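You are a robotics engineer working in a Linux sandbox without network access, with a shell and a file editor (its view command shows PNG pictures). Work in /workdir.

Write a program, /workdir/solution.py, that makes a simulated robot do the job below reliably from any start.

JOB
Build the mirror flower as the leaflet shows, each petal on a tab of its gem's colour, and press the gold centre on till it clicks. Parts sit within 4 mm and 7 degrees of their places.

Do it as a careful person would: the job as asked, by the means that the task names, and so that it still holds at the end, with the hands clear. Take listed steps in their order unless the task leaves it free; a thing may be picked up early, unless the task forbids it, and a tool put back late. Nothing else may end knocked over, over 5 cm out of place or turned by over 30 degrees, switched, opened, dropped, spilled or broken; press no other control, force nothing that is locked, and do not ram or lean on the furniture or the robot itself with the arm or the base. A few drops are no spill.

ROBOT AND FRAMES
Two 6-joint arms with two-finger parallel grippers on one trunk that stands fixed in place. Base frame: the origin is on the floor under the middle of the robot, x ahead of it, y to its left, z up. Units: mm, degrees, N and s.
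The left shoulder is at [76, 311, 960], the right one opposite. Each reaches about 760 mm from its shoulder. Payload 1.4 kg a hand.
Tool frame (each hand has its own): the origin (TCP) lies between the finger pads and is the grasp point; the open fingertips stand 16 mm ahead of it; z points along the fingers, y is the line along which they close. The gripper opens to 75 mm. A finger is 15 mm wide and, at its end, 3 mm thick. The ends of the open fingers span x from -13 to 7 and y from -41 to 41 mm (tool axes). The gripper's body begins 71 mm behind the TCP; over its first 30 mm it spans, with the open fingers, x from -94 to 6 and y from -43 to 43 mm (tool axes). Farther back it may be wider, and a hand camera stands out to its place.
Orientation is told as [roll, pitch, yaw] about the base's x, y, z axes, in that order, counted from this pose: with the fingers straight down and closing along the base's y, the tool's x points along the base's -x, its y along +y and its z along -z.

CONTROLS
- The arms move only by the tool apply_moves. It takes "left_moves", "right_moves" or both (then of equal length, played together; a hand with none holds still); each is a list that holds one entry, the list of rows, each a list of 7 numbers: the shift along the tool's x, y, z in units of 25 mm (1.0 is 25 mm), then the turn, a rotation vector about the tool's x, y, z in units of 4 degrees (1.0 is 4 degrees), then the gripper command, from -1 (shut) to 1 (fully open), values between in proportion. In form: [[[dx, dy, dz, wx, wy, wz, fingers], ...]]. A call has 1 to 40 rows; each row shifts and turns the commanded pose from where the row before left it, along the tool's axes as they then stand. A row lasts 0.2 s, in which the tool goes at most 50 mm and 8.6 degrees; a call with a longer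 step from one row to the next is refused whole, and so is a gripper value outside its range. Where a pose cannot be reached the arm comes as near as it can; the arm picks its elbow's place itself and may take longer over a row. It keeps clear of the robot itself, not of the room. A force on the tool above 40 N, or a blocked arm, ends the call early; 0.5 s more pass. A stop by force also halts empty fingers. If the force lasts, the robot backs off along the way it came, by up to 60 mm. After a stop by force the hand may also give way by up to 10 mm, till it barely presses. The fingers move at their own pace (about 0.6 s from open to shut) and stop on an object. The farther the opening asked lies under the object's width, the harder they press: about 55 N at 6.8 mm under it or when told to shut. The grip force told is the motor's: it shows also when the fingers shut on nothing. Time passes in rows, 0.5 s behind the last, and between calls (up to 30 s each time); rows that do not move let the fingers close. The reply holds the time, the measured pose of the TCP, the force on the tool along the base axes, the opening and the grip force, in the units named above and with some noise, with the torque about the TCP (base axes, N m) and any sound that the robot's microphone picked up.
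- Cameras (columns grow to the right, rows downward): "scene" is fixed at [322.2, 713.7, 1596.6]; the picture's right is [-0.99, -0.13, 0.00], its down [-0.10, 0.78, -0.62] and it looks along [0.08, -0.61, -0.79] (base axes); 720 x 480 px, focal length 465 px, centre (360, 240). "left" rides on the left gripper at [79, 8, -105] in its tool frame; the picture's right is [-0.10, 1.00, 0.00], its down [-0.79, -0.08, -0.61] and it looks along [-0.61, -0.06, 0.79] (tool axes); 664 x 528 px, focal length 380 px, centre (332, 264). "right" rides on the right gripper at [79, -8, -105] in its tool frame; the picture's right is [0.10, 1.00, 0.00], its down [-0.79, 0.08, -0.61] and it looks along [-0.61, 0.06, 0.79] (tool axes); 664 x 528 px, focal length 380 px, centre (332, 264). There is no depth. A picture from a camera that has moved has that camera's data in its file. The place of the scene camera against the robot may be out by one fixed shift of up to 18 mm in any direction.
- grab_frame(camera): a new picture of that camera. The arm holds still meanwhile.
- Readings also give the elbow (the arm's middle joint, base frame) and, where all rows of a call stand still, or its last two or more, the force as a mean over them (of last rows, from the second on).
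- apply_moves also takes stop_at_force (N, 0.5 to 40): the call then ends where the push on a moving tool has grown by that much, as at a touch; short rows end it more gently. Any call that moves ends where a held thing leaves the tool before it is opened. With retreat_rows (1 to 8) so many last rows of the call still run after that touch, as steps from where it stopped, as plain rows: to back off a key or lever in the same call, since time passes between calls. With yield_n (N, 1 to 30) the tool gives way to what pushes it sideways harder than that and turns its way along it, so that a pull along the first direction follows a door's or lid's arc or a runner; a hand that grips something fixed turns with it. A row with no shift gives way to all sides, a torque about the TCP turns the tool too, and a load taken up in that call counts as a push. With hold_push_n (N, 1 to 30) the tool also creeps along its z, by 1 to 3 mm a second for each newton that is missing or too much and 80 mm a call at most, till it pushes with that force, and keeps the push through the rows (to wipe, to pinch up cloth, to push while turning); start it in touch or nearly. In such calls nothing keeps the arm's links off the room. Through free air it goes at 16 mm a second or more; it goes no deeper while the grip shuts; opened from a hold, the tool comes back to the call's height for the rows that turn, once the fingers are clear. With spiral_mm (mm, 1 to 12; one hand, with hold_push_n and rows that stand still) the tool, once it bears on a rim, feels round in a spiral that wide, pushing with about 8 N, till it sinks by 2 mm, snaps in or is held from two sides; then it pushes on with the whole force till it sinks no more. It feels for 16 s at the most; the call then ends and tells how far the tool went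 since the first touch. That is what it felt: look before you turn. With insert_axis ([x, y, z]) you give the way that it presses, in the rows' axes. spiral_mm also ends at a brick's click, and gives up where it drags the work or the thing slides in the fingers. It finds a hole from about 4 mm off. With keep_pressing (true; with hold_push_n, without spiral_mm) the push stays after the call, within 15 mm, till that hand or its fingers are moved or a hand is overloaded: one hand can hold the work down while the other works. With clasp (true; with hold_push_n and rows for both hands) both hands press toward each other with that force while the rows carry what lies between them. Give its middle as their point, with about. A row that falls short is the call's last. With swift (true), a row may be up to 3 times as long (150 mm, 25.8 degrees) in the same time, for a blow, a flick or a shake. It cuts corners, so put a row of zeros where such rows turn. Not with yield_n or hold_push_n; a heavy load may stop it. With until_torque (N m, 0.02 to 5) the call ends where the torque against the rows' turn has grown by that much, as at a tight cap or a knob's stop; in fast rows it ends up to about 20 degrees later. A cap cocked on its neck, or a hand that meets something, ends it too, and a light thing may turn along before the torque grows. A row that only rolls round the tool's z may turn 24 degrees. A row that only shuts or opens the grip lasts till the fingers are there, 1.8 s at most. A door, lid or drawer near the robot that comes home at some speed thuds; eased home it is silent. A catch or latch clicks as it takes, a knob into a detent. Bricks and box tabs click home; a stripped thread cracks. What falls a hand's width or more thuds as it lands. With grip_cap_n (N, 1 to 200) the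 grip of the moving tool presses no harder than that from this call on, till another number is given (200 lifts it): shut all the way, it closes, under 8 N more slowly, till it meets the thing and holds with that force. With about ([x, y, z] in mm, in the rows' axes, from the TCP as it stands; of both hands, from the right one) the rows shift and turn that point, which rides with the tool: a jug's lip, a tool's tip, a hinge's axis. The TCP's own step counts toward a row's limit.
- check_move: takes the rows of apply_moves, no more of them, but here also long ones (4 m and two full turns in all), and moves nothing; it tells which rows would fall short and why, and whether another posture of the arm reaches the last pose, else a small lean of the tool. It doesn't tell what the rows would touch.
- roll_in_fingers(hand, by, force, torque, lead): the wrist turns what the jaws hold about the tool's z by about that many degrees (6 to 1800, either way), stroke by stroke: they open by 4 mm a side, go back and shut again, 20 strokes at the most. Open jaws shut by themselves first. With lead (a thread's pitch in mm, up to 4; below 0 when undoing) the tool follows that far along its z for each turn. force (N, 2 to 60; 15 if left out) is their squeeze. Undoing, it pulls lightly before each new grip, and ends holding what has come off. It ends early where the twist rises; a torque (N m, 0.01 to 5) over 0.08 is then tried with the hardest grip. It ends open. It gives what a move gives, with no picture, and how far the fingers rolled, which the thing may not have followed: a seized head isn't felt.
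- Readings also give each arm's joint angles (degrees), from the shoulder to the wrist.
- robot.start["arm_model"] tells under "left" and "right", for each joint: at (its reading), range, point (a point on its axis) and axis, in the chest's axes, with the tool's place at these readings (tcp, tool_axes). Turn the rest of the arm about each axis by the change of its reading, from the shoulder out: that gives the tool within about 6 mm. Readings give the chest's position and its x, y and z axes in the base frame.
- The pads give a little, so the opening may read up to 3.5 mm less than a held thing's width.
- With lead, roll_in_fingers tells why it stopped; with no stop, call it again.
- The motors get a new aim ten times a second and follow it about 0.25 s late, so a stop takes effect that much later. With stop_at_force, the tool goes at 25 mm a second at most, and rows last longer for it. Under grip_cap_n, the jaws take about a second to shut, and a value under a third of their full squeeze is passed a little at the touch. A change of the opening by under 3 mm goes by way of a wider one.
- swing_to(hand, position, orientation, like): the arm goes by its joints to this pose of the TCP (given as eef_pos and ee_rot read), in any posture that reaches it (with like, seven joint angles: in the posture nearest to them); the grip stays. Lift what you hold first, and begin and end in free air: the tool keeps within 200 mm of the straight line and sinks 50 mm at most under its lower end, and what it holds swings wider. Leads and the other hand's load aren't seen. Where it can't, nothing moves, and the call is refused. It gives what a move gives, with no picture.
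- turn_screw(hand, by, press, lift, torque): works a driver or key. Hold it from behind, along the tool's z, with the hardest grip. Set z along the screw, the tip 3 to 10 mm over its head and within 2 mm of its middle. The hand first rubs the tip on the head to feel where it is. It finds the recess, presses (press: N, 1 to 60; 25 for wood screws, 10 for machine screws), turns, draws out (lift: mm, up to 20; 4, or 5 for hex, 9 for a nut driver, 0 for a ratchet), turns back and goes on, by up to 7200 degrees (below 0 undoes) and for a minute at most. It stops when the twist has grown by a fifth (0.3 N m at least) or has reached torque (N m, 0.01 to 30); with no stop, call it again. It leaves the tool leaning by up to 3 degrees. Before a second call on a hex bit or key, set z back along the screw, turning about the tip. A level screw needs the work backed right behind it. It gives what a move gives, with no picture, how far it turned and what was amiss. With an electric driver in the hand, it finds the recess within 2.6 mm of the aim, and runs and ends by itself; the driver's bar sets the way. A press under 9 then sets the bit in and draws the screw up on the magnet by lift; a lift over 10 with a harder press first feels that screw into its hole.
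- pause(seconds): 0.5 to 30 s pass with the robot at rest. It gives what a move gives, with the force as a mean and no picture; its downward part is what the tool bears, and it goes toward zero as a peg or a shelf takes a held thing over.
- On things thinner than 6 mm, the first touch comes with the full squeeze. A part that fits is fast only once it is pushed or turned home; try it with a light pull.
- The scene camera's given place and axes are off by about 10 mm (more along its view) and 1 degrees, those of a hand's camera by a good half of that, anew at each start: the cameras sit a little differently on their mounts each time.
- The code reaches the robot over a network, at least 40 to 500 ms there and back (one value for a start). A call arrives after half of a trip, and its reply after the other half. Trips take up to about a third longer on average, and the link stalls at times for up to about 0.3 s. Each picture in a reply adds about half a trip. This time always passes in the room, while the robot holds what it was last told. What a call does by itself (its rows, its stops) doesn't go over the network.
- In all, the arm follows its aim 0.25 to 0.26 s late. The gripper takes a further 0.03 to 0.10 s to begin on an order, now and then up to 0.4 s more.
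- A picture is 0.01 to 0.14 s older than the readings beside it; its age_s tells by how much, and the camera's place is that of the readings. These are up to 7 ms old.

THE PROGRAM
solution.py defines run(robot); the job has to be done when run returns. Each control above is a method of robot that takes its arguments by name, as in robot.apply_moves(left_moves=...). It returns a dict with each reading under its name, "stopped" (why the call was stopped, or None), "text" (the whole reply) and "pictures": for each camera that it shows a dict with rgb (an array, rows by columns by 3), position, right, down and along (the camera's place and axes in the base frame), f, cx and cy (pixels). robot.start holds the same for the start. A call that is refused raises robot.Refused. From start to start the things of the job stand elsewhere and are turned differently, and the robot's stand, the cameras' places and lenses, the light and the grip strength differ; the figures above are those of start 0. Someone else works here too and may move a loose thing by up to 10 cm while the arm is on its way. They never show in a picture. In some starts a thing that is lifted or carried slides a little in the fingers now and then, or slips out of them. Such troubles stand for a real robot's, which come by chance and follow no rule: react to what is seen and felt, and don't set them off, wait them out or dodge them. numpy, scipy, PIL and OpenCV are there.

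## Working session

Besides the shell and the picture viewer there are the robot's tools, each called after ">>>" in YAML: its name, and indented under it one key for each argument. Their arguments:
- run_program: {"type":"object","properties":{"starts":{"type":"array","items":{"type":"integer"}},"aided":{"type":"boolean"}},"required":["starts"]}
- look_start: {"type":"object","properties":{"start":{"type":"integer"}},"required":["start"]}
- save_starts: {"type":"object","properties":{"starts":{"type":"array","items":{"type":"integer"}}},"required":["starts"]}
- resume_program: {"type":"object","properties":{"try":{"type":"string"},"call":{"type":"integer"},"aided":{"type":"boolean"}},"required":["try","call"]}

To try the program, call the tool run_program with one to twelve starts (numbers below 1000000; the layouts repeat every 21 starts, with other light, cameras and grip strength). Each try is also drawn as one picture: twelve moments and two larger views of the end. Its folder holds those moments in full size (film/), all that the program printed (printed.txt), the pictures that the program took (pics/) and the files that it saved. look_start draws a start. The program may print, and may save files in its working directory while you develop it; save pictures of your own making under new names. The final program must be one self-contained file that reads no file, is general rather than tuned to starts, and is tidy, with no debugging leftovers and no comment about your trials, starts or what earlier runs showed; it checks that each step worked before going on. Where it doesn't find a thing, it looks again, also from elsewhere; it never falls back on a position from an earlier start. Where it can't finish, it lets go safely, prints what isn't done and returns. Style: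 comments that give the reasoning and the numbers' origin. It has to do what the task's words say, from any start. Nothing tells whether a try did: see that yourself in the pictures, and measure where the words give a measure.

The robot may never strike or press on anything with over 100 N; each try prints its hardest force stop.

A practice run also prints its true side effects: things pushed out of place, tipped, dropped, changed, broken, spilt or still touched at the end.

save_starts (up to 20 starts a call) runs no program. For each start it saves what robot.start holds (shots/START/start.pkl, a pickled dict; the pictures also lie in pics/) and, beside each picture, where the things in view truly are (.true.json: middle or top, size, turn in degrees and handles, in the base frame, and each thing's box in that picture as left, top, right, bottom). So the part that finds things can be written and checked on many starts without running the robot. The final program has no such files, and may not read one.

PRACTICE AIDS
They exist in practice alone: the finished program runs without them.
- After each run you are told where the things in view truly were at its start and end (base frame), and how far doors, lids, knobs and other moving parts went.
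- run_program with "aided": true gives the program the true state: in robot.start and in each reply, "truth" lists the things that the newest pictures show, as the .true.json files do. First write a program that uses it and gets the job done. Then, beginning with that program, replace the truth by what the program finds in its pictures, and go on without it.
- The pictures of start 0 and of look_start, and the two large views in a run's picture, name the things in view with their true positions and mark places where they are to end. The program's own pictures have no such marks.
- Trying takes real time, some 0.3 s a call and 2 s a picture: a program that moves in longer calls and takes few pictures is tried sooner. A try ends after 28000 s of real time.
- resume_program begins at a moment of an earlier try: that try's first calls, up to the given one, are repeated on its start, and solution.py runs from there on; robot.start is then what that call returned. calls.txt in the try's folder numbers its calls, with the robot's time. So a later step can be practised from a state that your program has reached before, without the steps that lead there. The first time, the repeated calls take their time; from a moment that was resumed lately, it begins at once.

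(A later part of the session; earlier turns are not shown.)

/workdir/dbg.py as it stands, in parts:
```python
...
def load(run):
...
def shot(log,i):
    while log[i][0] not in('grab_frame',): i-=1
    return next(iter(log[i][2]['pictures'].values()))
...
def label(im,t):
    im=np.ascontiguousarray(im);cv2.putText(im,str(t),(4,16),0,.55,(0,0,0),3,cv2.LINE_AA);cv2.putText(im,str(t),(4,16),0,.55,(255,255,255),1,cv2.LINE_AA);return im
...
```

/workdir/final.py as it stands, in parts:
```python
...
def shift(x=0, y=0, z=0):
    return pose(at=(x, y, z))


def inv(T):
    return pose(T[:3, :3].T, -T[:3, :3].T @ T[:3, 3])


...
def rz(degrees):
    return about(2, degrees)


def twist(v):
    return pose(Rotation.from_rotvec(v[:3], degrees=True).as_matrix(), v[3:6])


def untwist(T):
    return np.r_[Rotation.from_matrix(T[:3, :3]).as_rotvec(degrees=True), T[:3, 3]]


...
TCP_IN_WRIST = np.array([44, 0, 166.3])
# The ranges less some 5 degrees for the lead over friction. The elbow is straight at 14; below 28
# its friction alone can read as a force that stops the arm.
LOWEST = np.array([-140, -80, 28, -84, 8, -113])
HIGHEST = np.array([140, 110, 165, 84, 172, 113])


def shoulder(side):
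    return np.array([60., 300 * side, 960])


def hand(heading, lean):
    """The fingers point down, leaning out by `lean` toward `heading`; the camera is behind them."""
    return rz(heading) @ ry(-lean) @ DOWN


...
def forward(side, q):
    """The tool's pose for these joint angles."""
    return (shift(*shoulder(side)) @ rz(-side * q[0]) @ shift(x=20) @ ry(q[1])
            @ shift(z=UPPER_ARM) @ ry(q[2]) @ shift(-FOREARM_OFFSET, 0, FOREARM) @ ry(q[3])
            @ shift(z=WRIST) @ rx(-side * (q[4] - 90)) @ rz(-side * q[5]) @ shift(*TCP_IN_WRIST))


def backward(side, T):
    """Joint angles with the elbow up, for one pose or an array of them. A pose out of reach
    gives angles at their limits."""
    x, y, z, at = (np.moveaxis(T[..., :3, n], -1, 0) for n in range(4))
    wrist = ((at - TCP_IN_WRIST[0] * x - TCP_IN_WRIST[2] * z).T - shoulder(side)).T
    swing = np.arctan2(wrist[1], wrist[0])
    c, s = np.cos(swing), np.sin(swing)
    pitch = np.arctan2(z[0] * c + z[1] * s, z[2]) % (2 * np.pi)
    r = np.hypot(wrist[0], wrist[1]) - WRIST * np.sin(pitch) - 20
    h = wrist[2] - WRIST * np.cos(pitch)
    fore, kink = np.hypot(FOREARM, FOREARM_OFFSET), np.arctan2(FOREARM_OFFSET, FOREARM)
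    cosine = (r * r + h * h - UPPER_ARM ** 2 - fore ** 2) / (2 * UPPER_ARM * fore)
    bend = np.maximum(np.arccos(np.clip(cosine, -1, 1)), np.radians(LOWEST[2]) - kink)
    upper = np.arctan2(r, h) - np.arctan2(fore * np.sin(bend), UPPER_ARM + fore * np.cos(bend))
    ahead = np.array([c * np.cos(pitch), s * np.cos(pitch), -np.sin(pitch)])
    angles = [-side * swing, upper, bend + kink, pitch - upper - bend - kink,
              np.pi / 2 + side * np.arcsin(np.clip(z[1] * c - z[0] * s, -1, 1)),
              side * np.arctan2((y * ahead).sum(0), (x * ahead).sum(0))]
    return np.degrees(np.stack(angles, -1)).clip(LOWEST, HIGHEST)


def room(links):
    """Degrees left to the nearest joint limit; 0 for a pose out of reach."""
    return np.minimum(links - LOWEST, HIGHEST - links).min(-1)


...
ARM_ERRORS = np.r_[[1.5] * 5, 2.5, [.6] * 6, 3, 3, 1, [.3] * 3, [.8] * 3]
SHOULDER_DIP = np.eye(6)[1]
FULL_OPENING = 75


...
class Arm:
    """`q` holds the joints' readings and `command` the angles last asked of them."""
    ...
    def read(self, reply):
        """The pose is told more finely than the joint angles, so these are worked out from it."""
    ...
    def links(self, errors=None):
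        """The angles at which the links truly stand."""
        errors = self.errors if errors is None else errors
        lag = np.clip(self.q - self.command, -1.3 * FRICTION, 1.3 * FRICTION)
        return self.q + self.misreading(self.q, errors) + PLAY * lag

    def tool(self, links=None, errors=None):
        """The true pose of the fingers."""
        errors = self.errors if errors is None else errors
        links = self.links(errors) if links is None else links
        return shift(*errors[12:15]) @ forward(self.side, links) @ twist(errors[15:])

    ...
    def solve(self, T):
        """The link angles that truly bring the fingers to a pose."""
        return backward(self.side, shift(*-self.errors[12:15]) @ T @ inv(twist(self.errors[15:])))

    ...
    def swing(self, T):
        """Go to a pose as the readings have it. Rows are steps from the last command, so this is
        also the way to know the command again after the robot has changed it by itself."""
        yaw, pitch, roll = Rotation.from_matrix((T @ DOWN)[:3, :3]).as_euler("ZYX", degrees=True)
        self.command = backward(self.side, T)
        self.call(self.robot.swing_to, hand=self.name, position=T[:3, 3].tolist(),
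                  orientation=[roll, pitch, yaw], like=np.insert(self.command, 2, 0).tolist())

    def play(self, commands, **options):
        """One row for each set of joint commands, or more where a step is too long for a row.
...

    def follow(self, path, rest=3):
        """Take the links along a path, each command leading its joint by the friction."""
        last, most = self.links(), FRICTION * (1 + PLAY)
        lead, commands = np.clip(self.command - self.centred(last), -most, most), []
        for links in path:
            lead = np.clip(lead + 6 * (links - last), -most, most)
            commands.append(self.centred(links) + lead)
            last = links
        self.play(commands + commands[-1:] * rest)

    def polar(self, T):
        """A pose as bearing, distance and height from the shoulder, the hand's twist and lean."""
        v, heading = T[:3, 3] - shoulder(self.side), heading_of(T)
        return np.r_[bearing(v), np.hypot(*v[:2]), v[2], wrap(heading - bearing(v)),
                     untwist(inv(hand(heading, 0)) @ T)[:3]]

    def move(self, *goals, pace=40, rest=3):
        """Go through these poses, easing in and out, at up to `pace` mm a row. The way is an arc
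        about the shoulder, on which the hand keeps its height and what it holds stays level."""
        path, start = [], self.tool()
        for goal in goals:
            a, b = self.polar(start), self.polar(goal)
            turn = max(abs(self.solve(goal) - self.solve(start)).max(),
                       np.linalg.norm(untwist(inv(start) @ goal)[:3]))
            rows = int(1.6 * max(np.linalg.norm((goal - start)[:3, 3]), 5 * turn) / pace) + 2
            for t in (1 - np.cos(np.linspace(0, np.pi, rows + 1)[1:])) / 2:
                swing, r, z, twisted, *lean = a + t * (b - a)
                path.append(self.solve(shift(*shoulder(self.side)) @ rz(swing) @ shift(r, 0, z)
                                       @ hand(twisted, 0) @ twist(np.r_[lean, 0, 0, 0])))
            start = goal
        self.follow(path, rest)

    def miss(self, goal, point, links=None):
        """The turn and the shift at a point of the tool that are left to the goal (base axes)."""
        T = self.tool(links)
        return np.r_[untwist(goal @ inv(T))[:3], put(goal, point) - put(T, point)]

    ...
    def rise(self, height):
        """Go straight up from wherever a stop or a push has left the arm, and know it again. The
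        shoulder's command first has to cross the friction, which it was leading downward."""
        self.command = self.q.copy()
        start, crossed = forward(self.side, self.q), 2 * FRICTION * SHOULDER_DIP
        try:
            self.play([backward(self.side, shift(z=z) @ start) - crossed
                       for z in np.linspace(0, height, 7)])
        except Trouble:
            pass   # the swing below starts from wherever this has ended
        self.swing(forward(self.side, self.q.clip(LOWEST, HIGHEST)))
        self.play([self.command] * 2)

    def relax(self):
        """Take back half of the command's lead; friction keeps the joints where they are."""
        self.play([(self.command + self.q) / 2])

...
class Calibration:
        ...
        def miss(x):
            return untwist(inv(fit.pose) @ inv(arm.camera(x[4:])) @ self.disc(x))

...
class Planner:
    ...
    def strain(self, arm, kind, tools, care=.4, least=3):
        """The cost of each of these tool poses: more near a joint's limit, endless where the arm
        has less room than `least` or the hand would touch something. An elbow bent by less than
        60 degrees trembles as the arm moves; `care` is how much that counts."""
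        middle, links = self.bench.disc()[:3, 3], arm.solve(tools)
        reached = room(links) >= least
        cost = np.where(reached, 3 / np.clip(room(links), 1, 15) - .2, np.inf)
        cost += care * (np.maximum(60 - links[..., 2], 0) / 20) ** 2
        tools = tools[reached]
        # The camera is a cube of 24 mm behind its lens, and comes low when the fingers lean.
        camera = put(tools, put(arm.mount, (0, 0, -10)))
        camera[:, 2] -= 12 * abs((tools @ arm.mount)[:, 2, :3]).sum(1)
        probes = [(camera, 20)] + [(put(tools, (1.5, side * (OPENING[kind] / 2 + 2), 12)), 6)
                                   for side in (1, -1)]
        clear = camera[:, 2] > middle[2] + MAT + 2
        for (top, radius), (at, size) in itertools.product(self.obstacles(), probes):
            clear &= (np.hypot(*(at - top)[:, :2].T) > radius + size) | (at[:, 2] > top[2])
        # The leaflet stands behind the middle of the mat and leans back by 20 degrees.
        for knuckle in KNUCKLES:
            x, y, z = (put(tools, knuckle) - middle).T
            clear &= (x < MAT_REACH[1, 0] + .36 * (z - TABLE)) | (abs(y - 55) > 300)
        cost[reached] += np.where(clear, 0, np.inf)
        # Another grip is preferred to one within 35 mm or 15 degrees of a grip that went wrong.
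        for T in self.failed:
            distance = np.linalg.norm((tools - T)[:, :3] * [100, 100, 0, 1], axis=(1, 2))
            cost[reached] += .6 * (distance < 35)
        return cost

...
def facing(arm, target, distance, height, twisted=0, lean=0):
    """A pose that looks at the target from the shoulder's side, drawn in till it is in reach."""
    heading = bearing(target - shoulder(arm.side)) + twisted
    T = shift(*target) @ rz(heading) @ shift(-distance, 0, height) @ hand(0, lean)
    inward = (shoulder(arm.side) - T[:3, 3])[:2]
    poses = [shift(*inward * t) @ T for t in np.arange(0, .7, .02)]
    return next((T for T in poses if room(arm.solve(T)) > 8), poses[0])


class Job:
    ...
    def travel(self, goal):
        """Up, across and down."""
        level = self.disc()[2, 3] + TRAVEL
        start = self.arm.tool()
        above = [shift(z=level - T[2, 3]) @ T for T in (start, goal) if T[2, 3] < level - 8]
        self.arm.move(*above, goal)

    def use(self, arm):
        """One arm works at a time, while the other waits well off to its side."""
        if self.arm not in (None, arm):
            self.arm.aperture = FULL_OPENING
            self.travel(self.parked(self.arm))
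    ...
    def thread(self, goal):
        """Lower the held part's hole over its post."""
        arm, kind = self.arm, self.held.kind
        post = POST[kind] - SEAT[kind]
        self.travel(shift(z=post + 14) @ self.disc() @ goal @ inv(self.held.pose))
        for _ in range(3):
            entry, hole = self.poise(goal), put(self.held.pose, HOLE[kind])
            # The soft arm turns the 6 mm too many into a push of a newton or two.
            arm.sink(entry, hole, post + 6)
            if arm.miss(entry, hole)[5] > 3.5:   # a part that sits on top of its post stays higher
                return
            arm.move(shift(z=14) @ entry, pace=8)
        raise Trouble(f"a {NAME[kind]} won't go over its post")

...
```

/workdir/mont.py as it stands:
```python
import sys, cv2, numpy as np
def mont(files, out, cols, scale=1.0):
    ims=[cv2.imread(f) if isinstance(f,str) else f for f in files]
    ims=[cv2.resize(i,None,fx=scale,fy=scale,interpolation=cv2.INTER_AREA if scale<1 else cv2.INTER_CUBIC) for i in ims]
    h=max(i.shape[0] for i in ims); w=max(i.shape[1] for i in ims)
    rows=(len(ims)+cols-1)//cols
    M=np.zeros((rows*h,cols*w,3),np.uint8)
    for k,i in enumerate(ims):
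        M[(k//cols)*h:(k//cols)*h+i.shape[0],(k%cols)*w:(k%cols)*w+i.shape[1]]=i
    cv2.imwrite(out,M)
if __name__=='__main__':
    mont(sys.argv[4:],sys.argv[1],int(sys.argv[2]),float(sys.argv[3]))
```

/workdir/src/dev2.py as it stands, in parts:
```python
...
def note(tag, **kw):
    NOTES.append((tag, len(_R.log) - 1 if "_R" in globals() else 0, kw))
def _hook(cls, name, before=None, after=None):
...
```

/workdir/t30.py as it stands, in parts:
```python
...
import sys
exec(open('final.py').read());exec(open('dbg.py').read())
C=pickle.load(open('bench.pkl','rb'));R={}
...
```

```bash
cd /workdir; cp final.py final_022.py; python3 - <<'E'
s=open('final.py').read()
def rep(a,b):
    global s
    assert s.count(a)==1,a
    s=s.replace(a,b)
rep('''# The ranges less some 5 degrees for the lead over friction. The elbow is straight at 14; below 28
# its friction alone can read as a force that stops the arm.
LOWEST = np.array([-140, -80, 28, -84, 8, -113])
HIGHEST = np.array([140, 110, 165, 84, 172, 113])
''','''# The ranges less some 5 degrees for the lead over friction. The elbow is straight at 14; below 28
# its friction alone can read as a force that stops the arm, and above 147 the hand meets the trunk.
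LOWEST = np.array([-140, -80, 28, -84, 8, -113])
HIGHEST = np.array([140, 110, 147, 84, 172, 113])
''')
rep('''    bend = np.maximum(np.arccos(np.clip(cosine, -1, 1)), np.radians(LOWEST[2]) - kink)
''','''    bend = np.arccos(np.clip(cosine, -1, 1)).clip(*np.radians([LOWEST[2], HIGHEST[2]]) - kink)
''')
rep('''        """Go through these poses, easing in and out, at up to `pace` mm a row. The way is an arc
        about the shoulder, on which the hand keeps its height and what it holds stays level."""
        path, start = [], self.tool()
        for goal in goals:
            a, b = self.polar(start), self.polar(goal)
            turn = max(abs(self.solve(goal) - self.solve(start)).max(),
                       np.linalg.norm(untwist(inv(start) @ goal)[:3]))
            rows = int(1.6 * max(np.linalg.norm((goal - start)[:3, 3]), 5 * turn) / pace) + 2
            for t in (1 - np.cos(np.linspace(0, np.pi, rows + 1)[1:])) / 2:
                swing, r, z, twisted, *lean = a + t * (b - a)
                path.append(self.solve(shift(*shoulder(self.side)) @ rz(swing) @ shift(r, 0, z)
                                       @ hand(twisted, 0) @ twist(np.r_[lean, 0, 0, 0])))
            start = goal
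        self.follow(path, rest)
''','''        """Go through these poses, easing in and out, at up to `pace` mm a row. The way is an arc
        about the shoulder, on which the hand keeps its height and what it holds stays level. It
        is drawn in where it would stretch the elbow farther than its ends do."""
        path, start, pulls = [], self.tool(), np.arange(0, 100, 4)
        for goal in goals:
            a, b = self.polar(start), self.polar(goal)
            first, last = self.solve(start), self.solve(goal)
            turn = max(abs(last - first).max(), np.linalg.norm(untwist(inv(start) @ goal)[:3]))
            rows = int(1.6 * max(np.linalg.norm((goal - start)[:3, 3]), 5 * turn) / pace) + 2
            for t in (1 - np.cos(np.linspace(0, np.pi, rows + 1)[1:])) / 2:
                swing, r, z, twisted, *lean = a + t * (b - a)
                ways = self.solve(shift(*shoulder(self.side)) @ rz(swing)
                                  @ np.array([shift(r - pull, 0, z) for pull in pulls])
                                  @ hand(twisted, 0) @ twist(np.r_[lean, 0, 0, 0]))
                elbow = min(first[2], last[2], STEADY_ELBOW) - .1
                path.append(np.array([np.interp(elbow, ways[:, 2], joint) for joint in ways.T]))
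            start = goal
        self.follow(path)
''')
rep("def move(self, *goals, pace=40, rest=3):","def move(self, *goals, pace=40):")
rep('''    def follow(self, path, rest=3):
        """Take the links along a path, each command leading its joint by the friction."""''',
'''    def follow(self, path):
        """Take the links along a path, each command leading its joint by the friction. Three more
        rows let the arm come to rest."""''')
rep("self.play(commands + commands[-1:] * rest)","self.play(commands + commands[-1:] * 3)")
rep('''SHOULDER_DIP = np.eye(6)[1]
''','''SHOULDER_DIP = np.eye(6)[1]
STEADY_ELBOW = 60   # bent by less, it trembles as the arm moves
''')
rep('''        has less room than `least` or the hand would touch something. An elbow bent by less than
        60 degrees trembles as the arm moves; `care` is how much that counts."""''',
'''        has less room than `least` or the hand would touch something. `care` is how much a
        trembling elbow counts."""''')
rep("np.maximum(60 - links[..., 2], 0)","np.maximum(STEADY_ELBOW - links[..., 2], 0)")
rep('''            pass   # the swing below starts from wherever this has ended
        self.swing(forward(self.side, self.q.clip(LOWEST, HIGHEST)))
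        self.play([self.command] * 2)
''','''            pass   # it is enough to know where this has ended
        self.take_bearings()

    def take_bearings(self):
        """Make the command known again, in free air, by setting it to where the arm stands."""
        self.swing(forward(self.side, self.q.clip(LOWEST, HIGHEST)))
        self.play([self.command] * 2)
''')
rep('''        """Go straight up from wherever a stop or a push has left the arm, and know it again. The
        shoulder's command first has to cross the friction, which it was leading downward."""''',
'''        """Go straight up from wherever a stop or a push has left the arm. The shoulder's command
        first has to cross the friction, which it was leading downward."""''')
rep('''        """Go to a pose as the readings have it. Rows are steps from the last command, so this is
        also the way to know the command again after the robot has changed it by itself."""''',
'''        """Go to a pose as the readings have it."""''')
rep('''        """Make the command known again, in free air, by setting it to where the arm stands."""''',
'''        """Rows are steps from the last command. Where the robot may have changed that by itself,
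        set it to where the arm stands."""''')
rep('''    """A pose that looks at the target from the shoulder's side, drawn in till it is in reach."""''',
'''    """A pose that looks at the target from the shoulder's side, shifted in or out into reach."""''')
rep('''for t in np.arange(0, .7, .02)]''','''for t in sorted(np.arange(-35, 35) / 50, key=abs)]''')
rep('''        self.arm.move(*above, goal)

''','''        self.arm.move(*above, goal)
        # A row that falls only a little short isn't reported, but puts all later rows off.
        if abs(self.arm.solve(goal) - self.arm.links())[[0, 4, 5]].max() > 1.5:
            self.arm.take_bearings()

''')
rep('''            if arm.miss(entry, hole)[5] > 3.5:   # a part that sits on top of its post stays higher
                return
''','''            if arm.miss(entry, hole)[5] < 3.5:   # so little, if it sits on top of its post
                arm.relax()   # it may still slip on, and a pull on the centre would lift the disc
            if arm.miss(entry, hole)[5] >= 3.5 or arm.snapped:
                return
''')
open('final.py','w').write(s)
E
awk 'length>100{print FILENAME": "FNR}' final.py
cat >> src/dev2.py <<'E'
_hook(Job, "travel", None, lambda r, j, goal: note("travel", off=j.arm.solve(goal) - j.arm.links()))
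_hook(Arm, "take_bearings", lambda a: note("bearings"))
E
cat final.py src/dev2.py > solution.py
cat > t36.py <<'E'
"""the new move on recorded start and end poses: no jumps, elbow kept, ends exact"""
exec(open('solution.py').read());exec(open('dbg.py').read())
log,N=load('022_start116')
class R: pass
arm=Arm.__new__(Arm);arm.side=1;arm.errors=np.zeros(len(ARM_ERRORS));arm.name='left'
def go(q0,goal):
    arm.q=np.array(q0,float);arm.command=arm.q.copy();out=[]
    arm.follow=lambda path:out.extend(path)
    t=time.time();arm.move(*goal);t=time.time()-t
    P=np.array([forward(1,q) for q in out]);return np.array(out),P,t
g=forward(1,np.array([-29,68,37,75.7,79.1,85.3]))
Q,P,t=go([28.8,59.8,49.2,47.9,95.7,9.2],[shift(z=10)@g,g])
print(np.c_[Q,P[:,:3,3]].round(1),t)
rng=np.random.default_rng(0);worst=0
for n in range(300):
    A,B=[shift(*shoulder(1))@rz(rng.uniform(-50,30))@shift(rng.uniform(230,540),0,rng.uniform(-130,-20))@hand(rng.uniform(-90,90),rng.uniform(0,40)) for _ in 'ab']
    if min(room(backward(1,A)),room(backward(1,B)))<3: continue
    Q,P,t=go(backward(1,A),[B])
    e=abs(P[-1]-B).max();z=min(A[2,3],B[2,3])-P[:,2,3].min();worst=max(worst,z)
    if e>.05 or z>1 or Q[:,2].min()<min(Q[-1,2],backward(1,A)[2],60)-.2: print(n,e,z,Q[:,2].min(),room(Q).min())
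print('worst sag',worst)
E
python3 t36.py; python3 t_plan.py 2>&1 | tail -25 | cut -c1-200
```

```text
[[ 28.7  59.9  48.9  48.2  95.8   9.4 550.3  42.9 831.8]
 [ 28.2  60.3  48.1  49.   96.   10.2 551.9  46.7 831.8]
 [ 27.6  61.   46.6  50.4  96.3  11.4 554.5  53.  831.9]
 [ 26.6  62.1  44.4  52.3  96.8  13.  557.9  61.7 831.9]
 [ 25.3  63.5  41.5  55.   97.3  15.1 562.   72.9 832. ]
 [ 23.8  65.4  37.6  58.3  97.8  17.7 566.6  86.3 832.1]
 [ 22.   66.8  34.6  61.4  98.2  20.6 569.7 102.6 832.2]
 [ 20.   66.7  34.6  63.2  98.5  23.8 569.9 121.8 832.3]
 [ 17.7  66.6  34.6  65.1  98.6  27.4 569.7 142.5 832.4]
 [ 15.2  66.5  34.6  67.1  98.6  31.2 568.8 164.4 832.5]
 [ 12.4  66.4  34.6  69.1  98.3  35.1 567.5 187.2 832.7]
 [  9.5  66.4  34.6  71.   97.7  39.1 565.7 210.4 832.8]
 [  6.4  66.4  34.6  72.9  96.9  43.2 563.6 233.9 833. ]
 [  3.2  66.4  34.6  74.5  95.9  47.3 561.3 257.3 833.1]
 [ -0.1  66.5  34.6  76.   94.7  51.3 558.9 280.4 833.2]
 [ -3.4  66.6  34.6  77.2  93.3  55.2 556.6 303.2 833.4]
 [ -6.7  66.7  34.6  78.1  91.7  59.  554.4 325.3 833.5]
 [ -9.9  66.8  34.6  78.9  90.2  62.6 552.5 346.7 833.7]
 [-13.   67.   34.6  79.3  88.5  66.1 550.7 367.2 833.8]
 [-15.8  67.1  34.6  79.6  87.   69.4 549.1 386.7 833.9]
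 [-18.5  67.3  34.6  79.6  85.4  72.4 547.8 405.  834. ]
 [-20.9  67.4  34.6  79.5  84.   75.2 546.6 421.8 834.1]
 [-23.   67.6  34.6  79.3  82.8  77.7 545.6 437.  834.2]
 [-24.8  67.7  34.6  79.   81.7  80.  544.7 450.3 834.3]
 [-26.3  67.8  34.6  78.7  80.8  81.8 544.  461.5 834.4]
 [-27.5  67.9  34.6  78.5  80.   83.3 543.5 470.5 834.4]
 [-28.3  68.   34.6  78.2  79.5  84.4 543.1 477.1 834.5]
 [-28.8  68.   34.6  78.1  79.2  85.1 542.8 481.1 834.5]
 [-29.   68.   34.7  78.   79.1  85.3 542.7 482.4 834.5]
 [-29.   68.   35.9  76.8  79.1  85.3 542.7 482.4 829.5]
 [-29.   68.   37.   75.7  79.1  85.3 542.7 482.4 824.5]] 0.040987491607666016
worst sag 3.410605131648481e-13
0 (467, 0) 11 L6(15,10) L4(75,0) L2(-75,10) L0(-15,30) L8(15,30) | R7(45,0) R9(45,20) R5(-75,20) R3(-105,25) R1(15,30) | R10(-75,20) | 5.9
1 (467, 50) 11 L2(-15,0) L4(-75,0) L6(75,0) L0(-15,25) L8(75,25) | R5(-45,0) L1(-45,20) R3(-45,30) R9(45,30) R*(15,0) R7(45,0) | R10(-75,20) | 5.1
2 (467, -50) 11 L4(75,10) L2(-45,20) L6(45,20) R8(-15,0) L0(-45,35) | R5(-45,0) R7(45,0) R1(-15,25) R3(-105,30) R9(135,25) | R10(-75,0) | 6.0
3 (467, 50) 11 L6(15,0) L2(-15,0) L4(75,0) L8(15,25) L0(-15,25) | R7(45,0) R5(-45,10) R3(-45,30) R9(45,30) L1(-105,25) | R10(-105,20) | 4.3
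4 (517, -100) 11 L4(-75,0) L2(-75,30) L6(75,35) R0(45,35) R8(135,10) | R5(-45,0) R7(45,0) R3(-15,20) R9(75,20) R1(-15,30) | R10(165,35) | 3.3
5 (517, 50) 11 L4(-75,0) L6(75,10) L2(-45,20) L0(-15,35) L8(45,35) | R7(75,25) R5(-105,30) R9(75,35) R*(75,0) L1(-45,25) R*(-15,40) L3(-45,0) | R10(-135,30) | 5.4
6 (517, 50) 11 L4(-75,0) L6(75,10) L2(-45,20) L8(45,30) L0(-45,35) | R5(-75,25) R7(75,25) L1(-45,25) R*(-75,0) L3(-45,20) R9(75,35) | R10(-165,30) | 4.3
7 (517, -100) 11 L4(105,25) L6(75,35) R0(45,35) R*(-75,25) R2(-45,25) L*(75,10) R8(45,20) | R7(45,0) R5(-45,0) R3(-15,20) R1(-15,30) R*(75,53) R9(45,20) | R10(105,0) | 4.3
8 (467, 0) 11 L2(-15,0) L6(15,10) L4(75,0) L8(15,30) L0(-45,30) | R7(45,0) R5(-45,0) R9(45,20) R3(-75,20) R1(15,30) | R10(75,20) | 4.1
9 (467, 50) 11 L2(-15,0) L4(-75,0) L6(75,0) L0(-15,25) L8(45,25) | L1(-45,20) R5(-75,20) R7(75,20) R9(75,25) R3(-45,30) | R10(-135,20) | 6.3
10 (517, -100) 11 L4(-75,0) L2(-75,30) R*(-75,20) R8(-15,0) L6(75,35) R0(45,35) | R7(45,0) R5(-45,0) R1(-15,30) R3(-105,30) R*(-135,40) R9(45,20) | R10(135,0) | 7.4
11 (467, 50) 10 L2(-15,0) L6(75,0) L4(-75,0) L0(-15,25) | R7(45,0) R5(-45,10) L1(-75,25) R9(45,30) R3(-105,35) | L10(-75,20) | 6.5
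12 (467, -50) 11 L4(75,0) L2(-45,20) R8(-15,0) L6(75,30) L*(-15,0) R0(15,25) | R5(-45,0) R7(45,0) R1(15,25) R3(-105,20) R9(105,20) | R10(15,0) | 6.0
13 (467, -50) 11 L4(75,0) L2(-45,20) L6(45,20) R8(-15,0) L*(-15,10) R0(15,25) | R5(-45,0) R9(15,20) R1(15,25) R3(-75,20) R7(-135,25) | R10(-165,20) | 7.3
14 (617, -50) 11 L2(-75,45) L4(-135,35) L6(105,40) R*(-165,40) L*(15,50) R0(45,45,T) R8(105,40) | R1(-15,40,T) R9(45,45) R*(15,53) R3(-75,40) R5(-105,25) R7(105,30) | R10(75,35) | 8.0
15 (467, -100) 11 R8(-15,0) L4(75,20) L2(-75,25) R0(45,30) L6(105,25) | R3(15,0) R5(-45,0) R1(-15,20) R7(105,30) R9(105,30) | R10(-165,0) | 7.2
16 (467, -50) 11 L4(75,0) L2(-45,20) L6(45,20) R8(-15,0) L0(-45,35) | R7(45,0) R5(-45,0) R1(-15,25) R9(45,25) R3(-105,20) | R10(-105,25) | 6.8
17 (417, 0) 11 L6(15,0) L0(-15,20) L4(75,0) L2(-75,0) L8(15,20) | R5(-45,0) R7(45,0) R1(-15,20) R9(75,20) R3(-75,20) | R10(-105,0) | 5.6
18 (467, -50) 11 L4(75,0) L6(45,20) L2(-45,20) R8(-15,0) L0(-45,35) | R7(75,20) R1(-15,25) R5(-75,20) R3(-105,20) R9(105,25) | R10(15,0) | 5.6
19 (467, 0) 11 L6(15,10) L2(-75,10) L4(-75,0) L0(-45,30) L8(45,30) | R5(-45,0) R7(45,0) R9(45,20) R3(-75,20) R*(135,30) L1(-45,20) | R10(-165,20) | 6.4
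```

>>> run_program:
  starts: [117,118,119,120,121,122,123,124,125,126,127,128]

```text
start 117: the program ran to its end; ended at 661 s after 291 calls; force stops 0; side effects: none; picture: runs/024_start117/film.png
truly, at the start (base frame, mm): large flower petal middle [427.0, 414.0, 754.0], turned -162.0 degrees; large flower petal middle [381.0, 233.0, 758.0], turned -90.0 degrees; large flower petal middle [369.0, 144.0, 758.0], turned 90.0 degrees; large flower petal middle [614.0, 299.0, 758.0], turned 147.0 degrees; large flower petal middle [506.0, 156.0, 758.0], turned -162.0 degrees; small flower petal middle [365.0, -241.0, 758.0], turned -86.0 degrees; small flower petal middle [390.0, -326.0, 758.0], turned 85.0 degrees; small flower petal middle [360.0, -400.0, 758.0], turned 98.0 degrees; small flower petal middle [540.0, -249.0, 758.0], turned 96.0 degrees; small flower petal middle [587.0, -425.0, 758.0], turned -131.0 degrees; gold flower centre middle [482.0, -431.0, 755.0], turned 167.0 degrees; marble disc middle [467.0, -50.0, 765.0], turned -90.0 degrees; green project board middle [455.0, -50.0, 748.0], turned -90.0 degrees
truly, at the end (base frame, mm): large flower petal middle [413.0, -11.0, 768.0], turned 53.0 degrees; large flower petal middle [531.0, -51.0, 768.0], turned -90.0 degrees; large flower petal middle [486.0, -113.0, 768.0], turned -162.0 degrees; large flower petal middle [486.0, 12.0, 768.0], turned -18.0 degrees; small flower petal middle [410.0, -50.0, 775.0], turned 91.0 degrees; small flower petal middle [448.0, -103.0, 775.0], turned 161.0 degrees
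The flower is built.
calls 292 real 875 cpu 48

start 118: the program ran to its end; ended at 620 s after 298 calls; force stops 0; side effects: none; picture: runs/024_start118/film.png
truly, at the start (base frame, mm): large flower petal middle [348.0, 388.0, 756.0], turned -147.0 degrees; large flower petal middle [381.0, 233.0, 758.0], turned -90.0 degrees; large flower petal middle [369.0, 144.0, 758.0], turned 90.0 degrees; large flower petal middle [543.0, 358.0, 758.0], turned -157.0 degrees; large flower petal middle [538.0, 191.0, 758.0], turned -179.0 degrees; small flower petal middle [324.0, -337.0, 758.0], turned 74.0 degrees; small flower petal middle [437.0, -400.0, 758.0], turned -166.0 degrees; small flower petal middle [631.0, -421.0, 756.0], turned 67.0 degrees; small flower petal middle [492.0, -248.0, 758.0], turned -175.0 degrees; small flower petal middle [350.0, -464.0, 758.0], turned 8.0 degrees; gold flower centre middle [593.0, -310.0, 755.0], turned 64.0 degrees
truly, at the end (base frame, mm): large flower petal middle [411.0, -12.0, 768.0], turned 54.0 degrees; large flower petal middle [484.0, 13.0, 768.0], turned -18.0 degrees; large flower petal middle [485.0, -112.0, 768.0], turned -162.0 degrees; large flower petal middle [530.0, -50.0, 768.0], turned -90.0 degrees; large flower petal middle [411.0, -88.0, 768.0], turned 125.0 degrees; small flower petal middle [447.0, 2.0, 775.0], turned 18.0 degrees; small flower petal middle [447.0, -103.0, 775.0], turned 162.0 degrees; small flower petal middle [509.0, -17.0, 775.0], turned -54.0 degrees; small flower petal middle [509.0, -83.0, 775.0], turned -128.0 degrees; small flower petal middle [409.0, -50.0, 775.0], turned 90.0 degrees; gold flower centre middle [464.0, -50.0, 780.0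], turned 61.0 degrees
The flower is built.
calls 299 real 826 cpu 46

start 119: the program ran to its end; ended at 794 s after 345 calls; force stops 0; side effects: none; picture: runs/024_start119/film.png
truly, at the start (base frame, mm): large flower petal middle [526.0, 382.0, 756.0], turned 127.0 degrees; large flower petal middle [515.0, 253.0, 758.0], turned 7.0 degrees; large flower petal middle [519.0, 144.0, 758.0], turned 90.0 degrees; large flower petal middle [716.0, 321.0, 758.0], turned -102.0 degrees; large flower petal middle [668.0, 156.0, 758.0], turned 50.0 degrees; small flower petal middle [548.0, -244.0, 758.0], turned -100.0 degrees; small flower petal middle [540.0, -326.0, 758.0], turned 85.0 degrees; small flower petal middle [689.0, -449.0, 758.0], turned -149.0 degrees; small flower petal middle [576.0, -448.0, 758.0], turned 6.0 degrees; small flower petal middle [741.0, -330.0, 758.0], turned -101.0 degrees; gold flower centre middle [472.0, -491.0, 751.0], turned -146.0 degrees
truly, at the end (base frame, mm): large flower petal middle [564.0, -87.0, 768.0], turned 126.0 degrees; large flower petal middle [638.0, 13.0, 768.0], turned -20.0 degrees; large flower petal middle [637.0, -111.0, 768.0], turned -162.0 degrees; large flower petal middle [683.0, -49.0, 768.0], turned -90.0 degrees; large flower petal middle [565.0, -10.0, 768.0], turned 54.0 degrees; small flower petal middle [662.0, -17.0, 775.0], turned -55.0 degrees; small flower petal middle [600.0, -101.0, 775.0], turned 162.0 degrees; small flower petal middle [662.0, -81.0, 775.0], turned -125.0 degrees; small flower petal middle [601.0, 4.0, 775.0], turned 17.0 degrees; small flower petal middle [562.0, -48.0, 775.0], turned 90.0 degrees; gold flower centre middle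 [617.0, -49.0, 780.0], turned -23.0 degrees
The flower is built.
calls 346 real 987 cpu 81

start 120: the program ran to its end; ended at 725 s after 305 calls; force stops 0; side effects: none; picture: runs/024_start120/film.png
truly, at the start (base frame, mm): large flower petal middle [485.0, 293.0, 758.0], turned 4.0 degrees; large flower petal middle [381.0, 183.0, 758.0], turned -90.0 degrees; large flower petal middle [369.0, 94.0, 758.0], turned 90.0 degrees; large flower petal middle [618.0, 301.0, 758.0], turned 116.0 degrees; large flower petal middle [531.0, 150.0, 758.0], turned -124.0 degrees; small flower petal middle [495.0, -331.0, 758.0], turned 3.0 degrees; small flower petal middle [379.0, -417.0, 758.0], turned -127.0 degrees; small flower petal middle [388.0, -527.0, 757.0], turned 157.0 degrees; small flower petal middle [623.0, -477.0, 758.0], turned 123.0 degrees; small flower petal middle [645.0, -370.0, 754.0], turned 129.0 degrees; gold flower centre middle [322.0, -312.0, 755.0], turned 28.0 degrees
truly, at the end (base frame, mm): large flower petal middle [485.0, -38.0, 768.0], turned -19.0 degrees; large flower petal middle [531.0, -99.0, 768.0], turned -89.0 degrees; large flower petal middle [485.0, -162.0, 768.0], turned -162.0 degrees; large flower petal middle [412.0, -139.0, 768.0], turned 126.0 degrees; large flower petal middle [412.0, -62.0, 768.0], turned 54.0 degrees; small flower petal middle [447.0, -48.0, 775.0], turned 18.0 degrees; small flower petal middle [409.0, -100.0, 775.0], turned 90.0 degrees; small flower petal middle [509.0, -67.0, 775.0], turned -54.0 degrees; small flower petal middle [509.0, -132.0, 775.0], turned -126.0 degrees; small flower petal middle [448.0, -152.0, 775.0], turned 162.0 degrees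; gold flower centre middle [465.0, -100.0, 780.0], turned 29.0 degrees
The flower is built.
calls 306 real 877 cpu 51

start 121: the program ran to its end; ended at 661 s after 291 calls; force stops 0; side effects: none; picture: runs/024_start121/film.png
truly, at the start (base frame, mm): large flower petal middle [406.0, 391.0, 756.0], turned -10.0 degrees; large flower petal middle [381.0, 233.0, 758.0], turned -90.0 degrees; large flower petal middle [369.0, 144.0, 758.0], turned 90.0 degrees; large flower petal middle [581.0, 358.0, 758.0], turned 17.0 degrees; large flower petal middle [507.0, 153.0, 758.0], turned -170.0 degrees; small flower petal middle [614.0, -373.0, 758.0], turned -163.0 degrees; small flower petal middle [350.0, -354.0, 758.0], turned 128.0 degrees; small flower petal middle [492.0, -429.0, 758.0], turned 176.0 degrees; small flower petal middle [540.0, -249.0, 758.0], turned 96.0 degrees; small flower petal middle [413.0, -246.0, 758.0], turned 11.0 degrees; gold flower centre middle [602.0, -485.0, 752.0], turned -17.0 degrees; marble disc middle [467.0, -50.0, 765.0], turned -90.0 degrees; green project board middle [455.0, -50.0, 748.0], turned -90.0 degrees; flower leaflet middle [751.0, -82.0, 873.0], turned -91.0 degrees
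truly, at the end (base frame, mm): large flower petal middle [485.0, 13.0, 768.0], turned -19.0 degrees; large flower petal middle [412.0, -11.0, 768.0], turned 55.0 degrees; large flower petal middle [486.0, -111.0, 768.0], turned -162.0 degrees; large flower petal middle [531.0, -49.0, 768.0], turned -89.0 degrees; large flower petal middle [412.0, -89.0, 768.0], turned 127.0 degrees; small flower petal middle [510.0, -17.0, 775.0], turned -54.0 degrees; small flower petal middle [448.0, -102.0, 775.0], turned 163.0 degrees; small flower petal middle [448.0, 3.0, 775.0], turned 18.0 degrees; small flower petal middle [510.0, -82.0, 775.0], turned -125.0 degrees; small flower petal middle [410.0, -49.0, 775.0], turned 89.0 degrees; gold flower centre middle [465.0, -50.0, 780.0], turned -19.0 degrees
The flower is built.
calls 292 real 866 cpu 51

start 122: the program ran to its end; ended at 617 s after 280 calls; force stops 0; side effects: none; picture: runs/024_start122/film.png
truly, at the start (base frame, mm): large flower petal middle [329.0, 372.0, 758.0], turned 90.0 degrees; large flower petal middle [330.0, 283.0, 758.0], turned -90.0 degrees; large flower petal middle [319.0, 194.0, 758.0], turned 90.0 degrees; large flower petal middle [459.0, 440.0, 755.0], turned -68.0 degrees; small flower petal middle [329.0, -286.0, 758.0], turned 90.0 degrees; small flower petal middle [551.0, -394.0, 758.0], turned -9.0 degrees; small flower petal middle [356.0, -367.0, 758.0], turned -87.0 degrees; small flower petal middle [418.0, -194.0, 758.0], turned 149.0 degrees; small flower petal middle [500.0, -291.0, 758.0], turned 105.0 degrees; gold flower centre middle [480.0, -368.0, 755.0], turned -90.0 degrees
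truly, at the end (base frame, mm): large flower petal middle [438.0, 61.0, 768.0], turned -19.0 degrees; large flower petal middle [364.0, -41.0, 768.0], turned 127.0 degrees; large flower petal middle [364.0, 37.0, 768.0], turned 53.0 degrees; large flower petal middle [437.0, -64.0, 768.0], turned -162.0 degrees; large flower petal middle [482.0, -2.0, 768.0], turned -90.0 degrees; small flower petal middle [400.0, 50.0, 775.0], turned 18.0 degrees; small flower petal middle [461.0, 30.0, 775.0], turned -54.0 degrees; small flower petal middle [361.0, -1.0, 775.0], turned 89.0 degrees; small flower petal middle [399.0, -54.0, 775.0], turned 161.0 degrees; small flower petal middle [461.0, -34.0, 775.0], turned -126.0 degrees; gold flower centre middle [417.0, -2.0, 780.0], turned -31.0 degrees
The flower is built.
calls 281 real 836 cpu 50

start 123: the program ran to its end; ended at 730 s after 280 calls; force stops 0; side effects: none; picture: runs/024_start123/film.png
truly, at the start (base frame, mm): large flower petal middle [352.0, 456.0, 750.0], turned 142.0 degrees; large flower petal middle [337.0, 271.0, 758.0], turned 50.0 degrees; large flower petal middle [369.0, 144.0, 758.0], turned 90.0 degrees; large flower petal middle [506.0, 355.0, 758.0], turned -134.0 degrees; large flower petal middle [536.0, 172.0, 758.0], turned -96.0 degrees; small flower petal middle [415.0, -234.0, 758.0], turned 108.0 degrees; small flower petal middle [390.0, -326.0, 758.0], turned 85.0 degrees; small flower petal middle [636.0, -341.0, 755.0], turned 139.0 degrees; small flower petal middle [584.0, -451.0, 758.0], turned 22.0 degrees; small flower petal middle [515.0, -333.0, 758.0], turned -90.0 degrees; gold flower centre middle [465.0, -489.0, 752.0], turned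 172.0 degrees
truly, at the end (base frame, mm): large flower petal middle [415.0, -12.0, 768.0], turned 54.0 degrees; large flower petal middle [488.0, 12.0, 768.0], turned -18.0 degrees; large flower petal middle [487.0, -113.0, 768.0], turned -163.0 degrees; large flower petal middle [414.0, -89.0, 768.0], turned 126.0 degrees; large flower petal middle [533.0, -51.0, 768.0], turned -91.0 degrees; small flower petal middle [512.0, -83.0, 775.0], turned -126.0 degrees; small flower petal middle [451.0, 2.0, 775.0], turned 19.0 degrees; small flower petal middle [450.0, -103.0, 775.0], turned 162.0 degrees; small flower petal middle [412.0, -50.0, 775.0], turned 90.0 degrees; small flower petal middle [512.0, -18.0, 775.0], turned -54.0 degrees; gold flower centre middle [468.0, -51.0, 780.0], turned -130.0 degrees
The flower is built.
calls 281 real 883 cpu 43

start 124: the program ran to its end; ended at 714 s after 293 calls; force stops 0; side effects: none; picture: runs/024_start124/film.png
truly, at the start (base frame, mm): large flower petal middle [379.0, 372.0, 758.0], turned 90.0 degrees; large flower petal middle [358.0, 260.0, 758.0], turned 145.0 degrees; large flower petal middle [500.0, 484.0, 750.0], turned 90.0 degrees; large flower petal middle [604.0, 362.0, 758.0], turned 6.0 degrees; large flower petal middle [554.0, 219.0, 758.0], turned 151.0 degrees; small flower petal middle [365.0, -191.0, 758.0], turned -86.0 degrees; small flower petal middle [390.0, -276.0, 758.0], turned 85.0 degrees; small flower petal middle [639.0, -368.0, 755.0], turned 80.0 degrees; small flower petal middle [423.0, -374.0, 758.0], turned -176.0 degrees; small flower petal middle [515.0, -283.0, 758.0], turned -90.0 degrees; gold flower centre middle [534.0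, -439.0, 752.0], turned -17.0 degrees; marble disc middle [467.0, 0.0, 765.0], turned -90.0 degrees; green project board middle [455.0, 0.0, 748.0], turned -90.0 degrees
truly, at the end (base frame, mm): large flower petal middle [413.0, 39.0, 768.0], turned 54.0 degrees; large flower petal middle [486.0, -62.0, 768.0], turned -162.0 degrees; large flower petal middle [486.0, 62.0, 768.0], turned -18.0 degrees; large flower petal middle [532.0, -1.0, 768.0], turned -90.0 degrees; large flower petal middle [413.0, -38.0, 768.0], turned 126.0 degrees; small flower petal middle [410.0, 0.0, 775.0], turned 89.0 degrees; small flower petal middle [450.0, 53.0, 775.0], turned 18.0 degrees; small flower petal middle [511.0, 32.0, 775.0], turned -54.0 degrees; small flower petal middle [449.0, -52.0, 775.0], turned 163.0 degrees; small flower petal middle [511.0, -33.0, 775.0], turned -126.0 degrees; gold flower centre middle [466.0, 0.0, 780.0], turned 44.0 degrees
The flower is built.
calls 294 real 888 cpu 52

start 125: the program ran to its end; ended at 593 s after 278 calls; force stops 0; side effects: none; picture: runs/024_start125/film.png
truly, at the start (base frame, mm): large flower petal middle [329.0, 374.0, 758.0], turned -161.0 degrees; large flower petal middle [381.0, 233.0, 758.0], turned -90.0 degrees; large flower petal middle [369.0, 144.0, 758.0], turned 90.0 degrees; large flower petal middle [547.0, 356.0, 758.0], turned 19.0 degrees; large flower petal middle [567.0, 179.0, 758.0], turned -69.0 degrees; small flower petal middle [365.0, -241.0, 758.0], turned -86.0 degrees; small flower petal middle [332.0, -339.0, 758.0], turned 109.0 degrees; small flower petal middle [430.0, -470.0, 758.0], turned 45.0 degrees; small flower petal middle [552.0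, -261.0, 758.0], turned 81.0 degrees; small flower petal middle [515.0, -333.0, 758.0], turned -90.0 degrees; gold flower centre middle [583.0, -422.0, 755.0], turned -152.0 degrees
truly, at the end (base frame, mm): large flower petal middle [415.0, -12.0, 768.0], turned 53.0 degrees; large flower petal middle [413.0, -89.0, 768.0], turned 124.0 degrees; large flower petal middle [487.0, -114.0, 768.0], turned -163.0 degrees; large flower petal middle [533.0, -53.0, 768.0], turned -91.0 degrees; large flower petal middle [489.0, 10.0, 768.0], turned -19.0 degrees; small flower petal middle [512.0, -84.0, 775.0], turned -127.0 degrees; small flower petal middle [450.0, -104.0, 775.0], turned 161.0 degrees; small flower petal middle [412.0, -51.0, 775.0], turned 90.0 degrees; small flower petal middle [451.0, 1.0, 775.0], turned 17.0 degrees; small flower petal middle [513.0, -19.0, 775.0], turned -53.0 degrees; gold flower centre middle [468.0, -51.0, 780.0], turned -152.0 degrees
The flower is built.
calls 279 real 815 cpu 50

start 126: the program ran to its end; ended at 622 s after 285 calls; force stops 0; side effects: none; picture: runs/024_start126/film.png
truly, at the start (base frame, mm): large flower petal middle [502.0, 441.0, 755.0], turned -79.0 degrees; large flower petal middle [380.0, 283.0, 758.0], turned -90.0 degrees; large flower petal middle [369.0, 194.0, 758.0], turned 90.0 degrees; large flower petal middle [341.0, 447.0, 754.0], turned 93.0 degrees; large flower petal middle [562.0, 205.0, 758.0], turned -16.0 degrees; small flower petal middle [329.0, -187.0, 758.0], turned 98.0 degrees; small flower petal middle [436.0, -193.0, 758.0], turned -31.0 degrees; small flower petal middle [408.0, -383.0, 758.0], turned -45.0 degrees; small flower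 petal middle [306.0, -313.0, 758.0], turned -23.0 degrees; small flower petal middle [617.0, -384.0, 758.0], turned 42.0 degrees; gold flower centre middle [565.0, -245.0, 755.0], turned -50.0 degrees; marble disc middle [467.0, 0.0, 765.0], turned -90.0 degrees; green project board middle [455.0, 0.0, 748.0], turned -90.0 degrees
truly, at the end (base frame, mm): large flower petal middle [485.0, -63.0, 768.0], turned -163.0 degrees; large flower petal middle [413.0, -38.0, 768.0], turned 125.0 degrees; large flower petal middle [413.0, 39.0, 768.0], turned 53.0 degrees; large flower petal middle [487.0, 62.0, 768.0], turned -19.0 degrees; large flower petal middle [532.0, -1.0, 768.0], turned -91.0 degrees; small flower petal middle [411.0, 0.0, 775.0], turned 89.0 degrees; small flower petal middle [511.0, -34.0, 775.0], turned -127.0 degrees; small flower petal middle [512.0, 31.0, 775.0], turned -55.0 degrees; small flower petal middle [448.0, -53.0, 775.0], turned 161.0 degrees; small flower petal middle [450.0, 52.0, 775.0], turned 17.0 degrees; gold flower centre middle [466.0, -1.0, 780.0], turned -20.0 degrees
The flower is built.
calls 286 real 844 cpu 54

start 127: the program ran to its end; ended at 639 s after 305 calls; force stops 0; side effects: none; picture: runs/024_start127/film.png
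truly, at the start (base frame, mm): large flower petal middle [353.0, 467.0, 759.0], turned 1.0 degrees; large flower petal middle [380.0, 333.0, 758.0], turned -90.0 degrees; large flower petal middle [369.0, 244.0, 758.0], turned 90.0 degrees; large flower petal middle [510.0, 465.0, 758.0], turned 123.0 degrees; large flower petal middle [515.0, 348.0, 758.0], turned 88.0 degrees; small flower petal middle [365.0, -141.0, 758.0], turned -86.0 degrees; small flower petal middle [413.0, -276.0, 758.0], turned -1.0 degrees; small flower petal middle [323.0, -357.0, 758.0], turned 9.0 degrees; small flower petal middle [524.0, -225.0, 758.0], turned -8.0 degrees; small flower petal middle [634.0, -263.0, 756.0], turned -147.0 degrees; gold flower centre middle [318.0, -236.0, 755.0], turned 80.0 degrees; marble disc middle [467.0, 50.0, 765.0], turned -90.0 degrees; green project board middle [455.0, 50.0, 748.0], turned -90.0 degrees
truly, at the end (base frame, mm): large flower petal middle [486.0, 114.0, 768.0], turned -17.0 degrees; large flower petal middle [532.0, 51.0, 768.0], turned -89.0 degrees; large flower petal middle [413.0, 13.0, 768.0], turned 125.0 degrees; large flower petal middle [487.0, -11.0, 768.0], turned -161.0 degrees; large flower petal middle [413.0, 90.0, 768.0], turned 54.0 degrees; small flower petal middle [511.0, 84.0, 775.0], turned -54.0 degrees; small flower petal middle [449.0, 103.0, 775.0], turned 17.0 degrees; small flower petal middle [411.0, 50.0, 775.0], turned 93.0 degrees; small flower petal middle [449.0, -2.0, 775.0], turned 162.0 degrees; small flower petal middle [511.0, 19.0, 775.0], turned -125.0 degrees; gold flower centre middle [466.0, 51.0, 780.0], turned 22.0 degrees
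The flower is built.
calls 306 real 886 cpu 68

start 128: the program ran to its end; ended at 724 s after 318 calls; force stops 0; side effects: none; picture: runs/024_start128/film.png
truly, at the start (base frame, mm): large flower petal middle [393.0, 391.0, 756.0], turned 5.0 degrees; large flower petal middle [380.0, 262.0, 758.0], turned -67.0 degrees; large flower petal middle [369.0, 144.0, 758.0], turned 90.0 degrees; large flower petal middle [621.0, 303.0, 758.0], turned 12.0 degrees; large flower petal middle [554.0, 165.0, 758.0], turned 94.0 degrees; small flower petal middle [509.0, -260.0, 758.0], turned -122.0 degrees; small flower petal middle [636.0, -432.0, 755.0], turned 51.0 degrees; small flower petal middle [340.0, -443.0, 758.0], turned -142.0 degrees; small flower petal middle [457.0, -387.0, 758.0], turned -27.0 degrees; small flower petal middle [643.0, -321.0, 755.0], turned 95.0 degrees; gold flower centre middle [514.0, -490.0, 752.0], turned 65.0 degrees
truly, at the end (base frame, mm): large flower petal middle [486.0, 12.0, 768.0], turned -18.0 degrees; large flower petal middle [411.0, -88.0, 768.0], turned 127.0 degrees; large flower petal middle [485.0, -112.0, 768.0], turned -162.0 degrees; large flower petal middle [530.0, -51.0, 768.0], turned -91.0 degrees; large flower petal middle [413.0, -10.0, 768.0], turned 53.0 degrees; small flower petal middle [510.0, -82.0, 775.0], turned -126.0 degrees; small flower petal middle [510.0, -17.0, 775.0], turned -55.0 degrees; small flower petal middle [448.0, -102.0, 775.0], turned 161.0 degrees; small flower petal middle [410.0, -49.0, 775.0], turned 90.0 degrees; small flower petal middle [449.0, 3.0, 775.0], turned 17.0 degrees; gold flower centre middle [465.0, -50.0, 780.0],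 turned -54.0 degrees
The flower is built.
calls 319 real 938 cpu 58
```

```bash
cd /workdir; python3 - <<'E'
exec(open('solution.py').read());exec(open('dbg.py').read())
ims=[]
for r in ('024_start117','022_start108','022_start110'):
    log,N=load(r);ims.append(label(shot(log,len(log)-1)['rgb'][...,::-1],r))
ims.append(cv2.resize(cv2.imread('runs/024_start117/film.png')[600:,:640],(664,528)))
mont(ims,'v.png',2,1)
off=[];b=0;S=[]
for d in sorted(glob.glob('runs/024*')):
    log,N=pickle.load(open(d+'/log.pkl','rb'))
    off+=[k['off'] for t,i,k in N if t=='travel'];n=[i for t,i,k in N if t=='bearings']
    S+=[k['went'] for t,i,k in N if t=='sunk']
    el=[min(o[a+'_joint angles'][3] for a in('left','right')) for _,_,o in log if 'left_joint angles' in o]
    F=[max(np.linalg.norm(o[a+'_ft_force']) for a in('left','right')) for _,_,o in log if 'left_ft_force' in o]
    print(d[5:],'bearings',n,'carries',sum(t=='carry' for t,i,k in N),'failed picks',sum(t=='pick' and not k['ok'] for t,i,k in N),'sinks',sum(t=='sunk' for t,i,k in N),'min elbow',min(el),'max F',round(max(F)))
off=abs(np.array(off));print(np.percentile(off,[50,90,99,100],axis=0));S=np.array(S);print(len(S),np.sort(S[:,5])[:6])
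E
```

```text
024_start117 bearings [285] carries 12 failed picks 0 sinks 11 min elbow 26.0 max F 19
024_start118 bearings [292] carries 13 failed picks 0 sinks 11 min elbow 25.8 max F 17
024_start119 bearings [337] carries 18 failed picks 4 sinks 12 min elbow 29.1 max F 21
024_start120 bearings [295] carries 13 failed picks 2 sinks 11 min elbow 38.5 max F 18
024_start121 bearings [285] carries 13 failed picks 1 sinks 12 min elbow 38.8 max F 18
024_start122 bearings [274] carries 14 failed picks 3 sinks 11 min elbow 50.6 max F 15
024_start123 bearings [274] carries 13 failed picks 1 sinks 11 min elbow 31.2 max F 16
024_start124 bearings [287] carries 13 failed picks 1 sinks 11 min elbow 36.2 max F 17
024_start125 bearings [272] carries 12 failed picks 1 sinks 11 min elbow 30.4 max F 18
024_start126 bearings [277] carries 12 failed picks 1 sinks 11 min elbow 30.3 max F 18
024_start127 bearings [299] carries 12 failed picks 0 sinks 11 min elbow 30.5 max F 18
024_start128 bearings [312] carries 14 failed picks 1 sinks 11 min elbow 36.3 max F 18
[[0.12 0.31 0.28 0.24 0.15 0.14]
 [0.35 0.85 0.79 0.58 0.36 0.37]
 [0.58 1.44 1.67 0.97 0.61 0.58]
 [0.73 2.27 2.48 1.65 1.   0.86]]
134 [-1.    0.56  7.74  8.03  8.36  8.66]
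```

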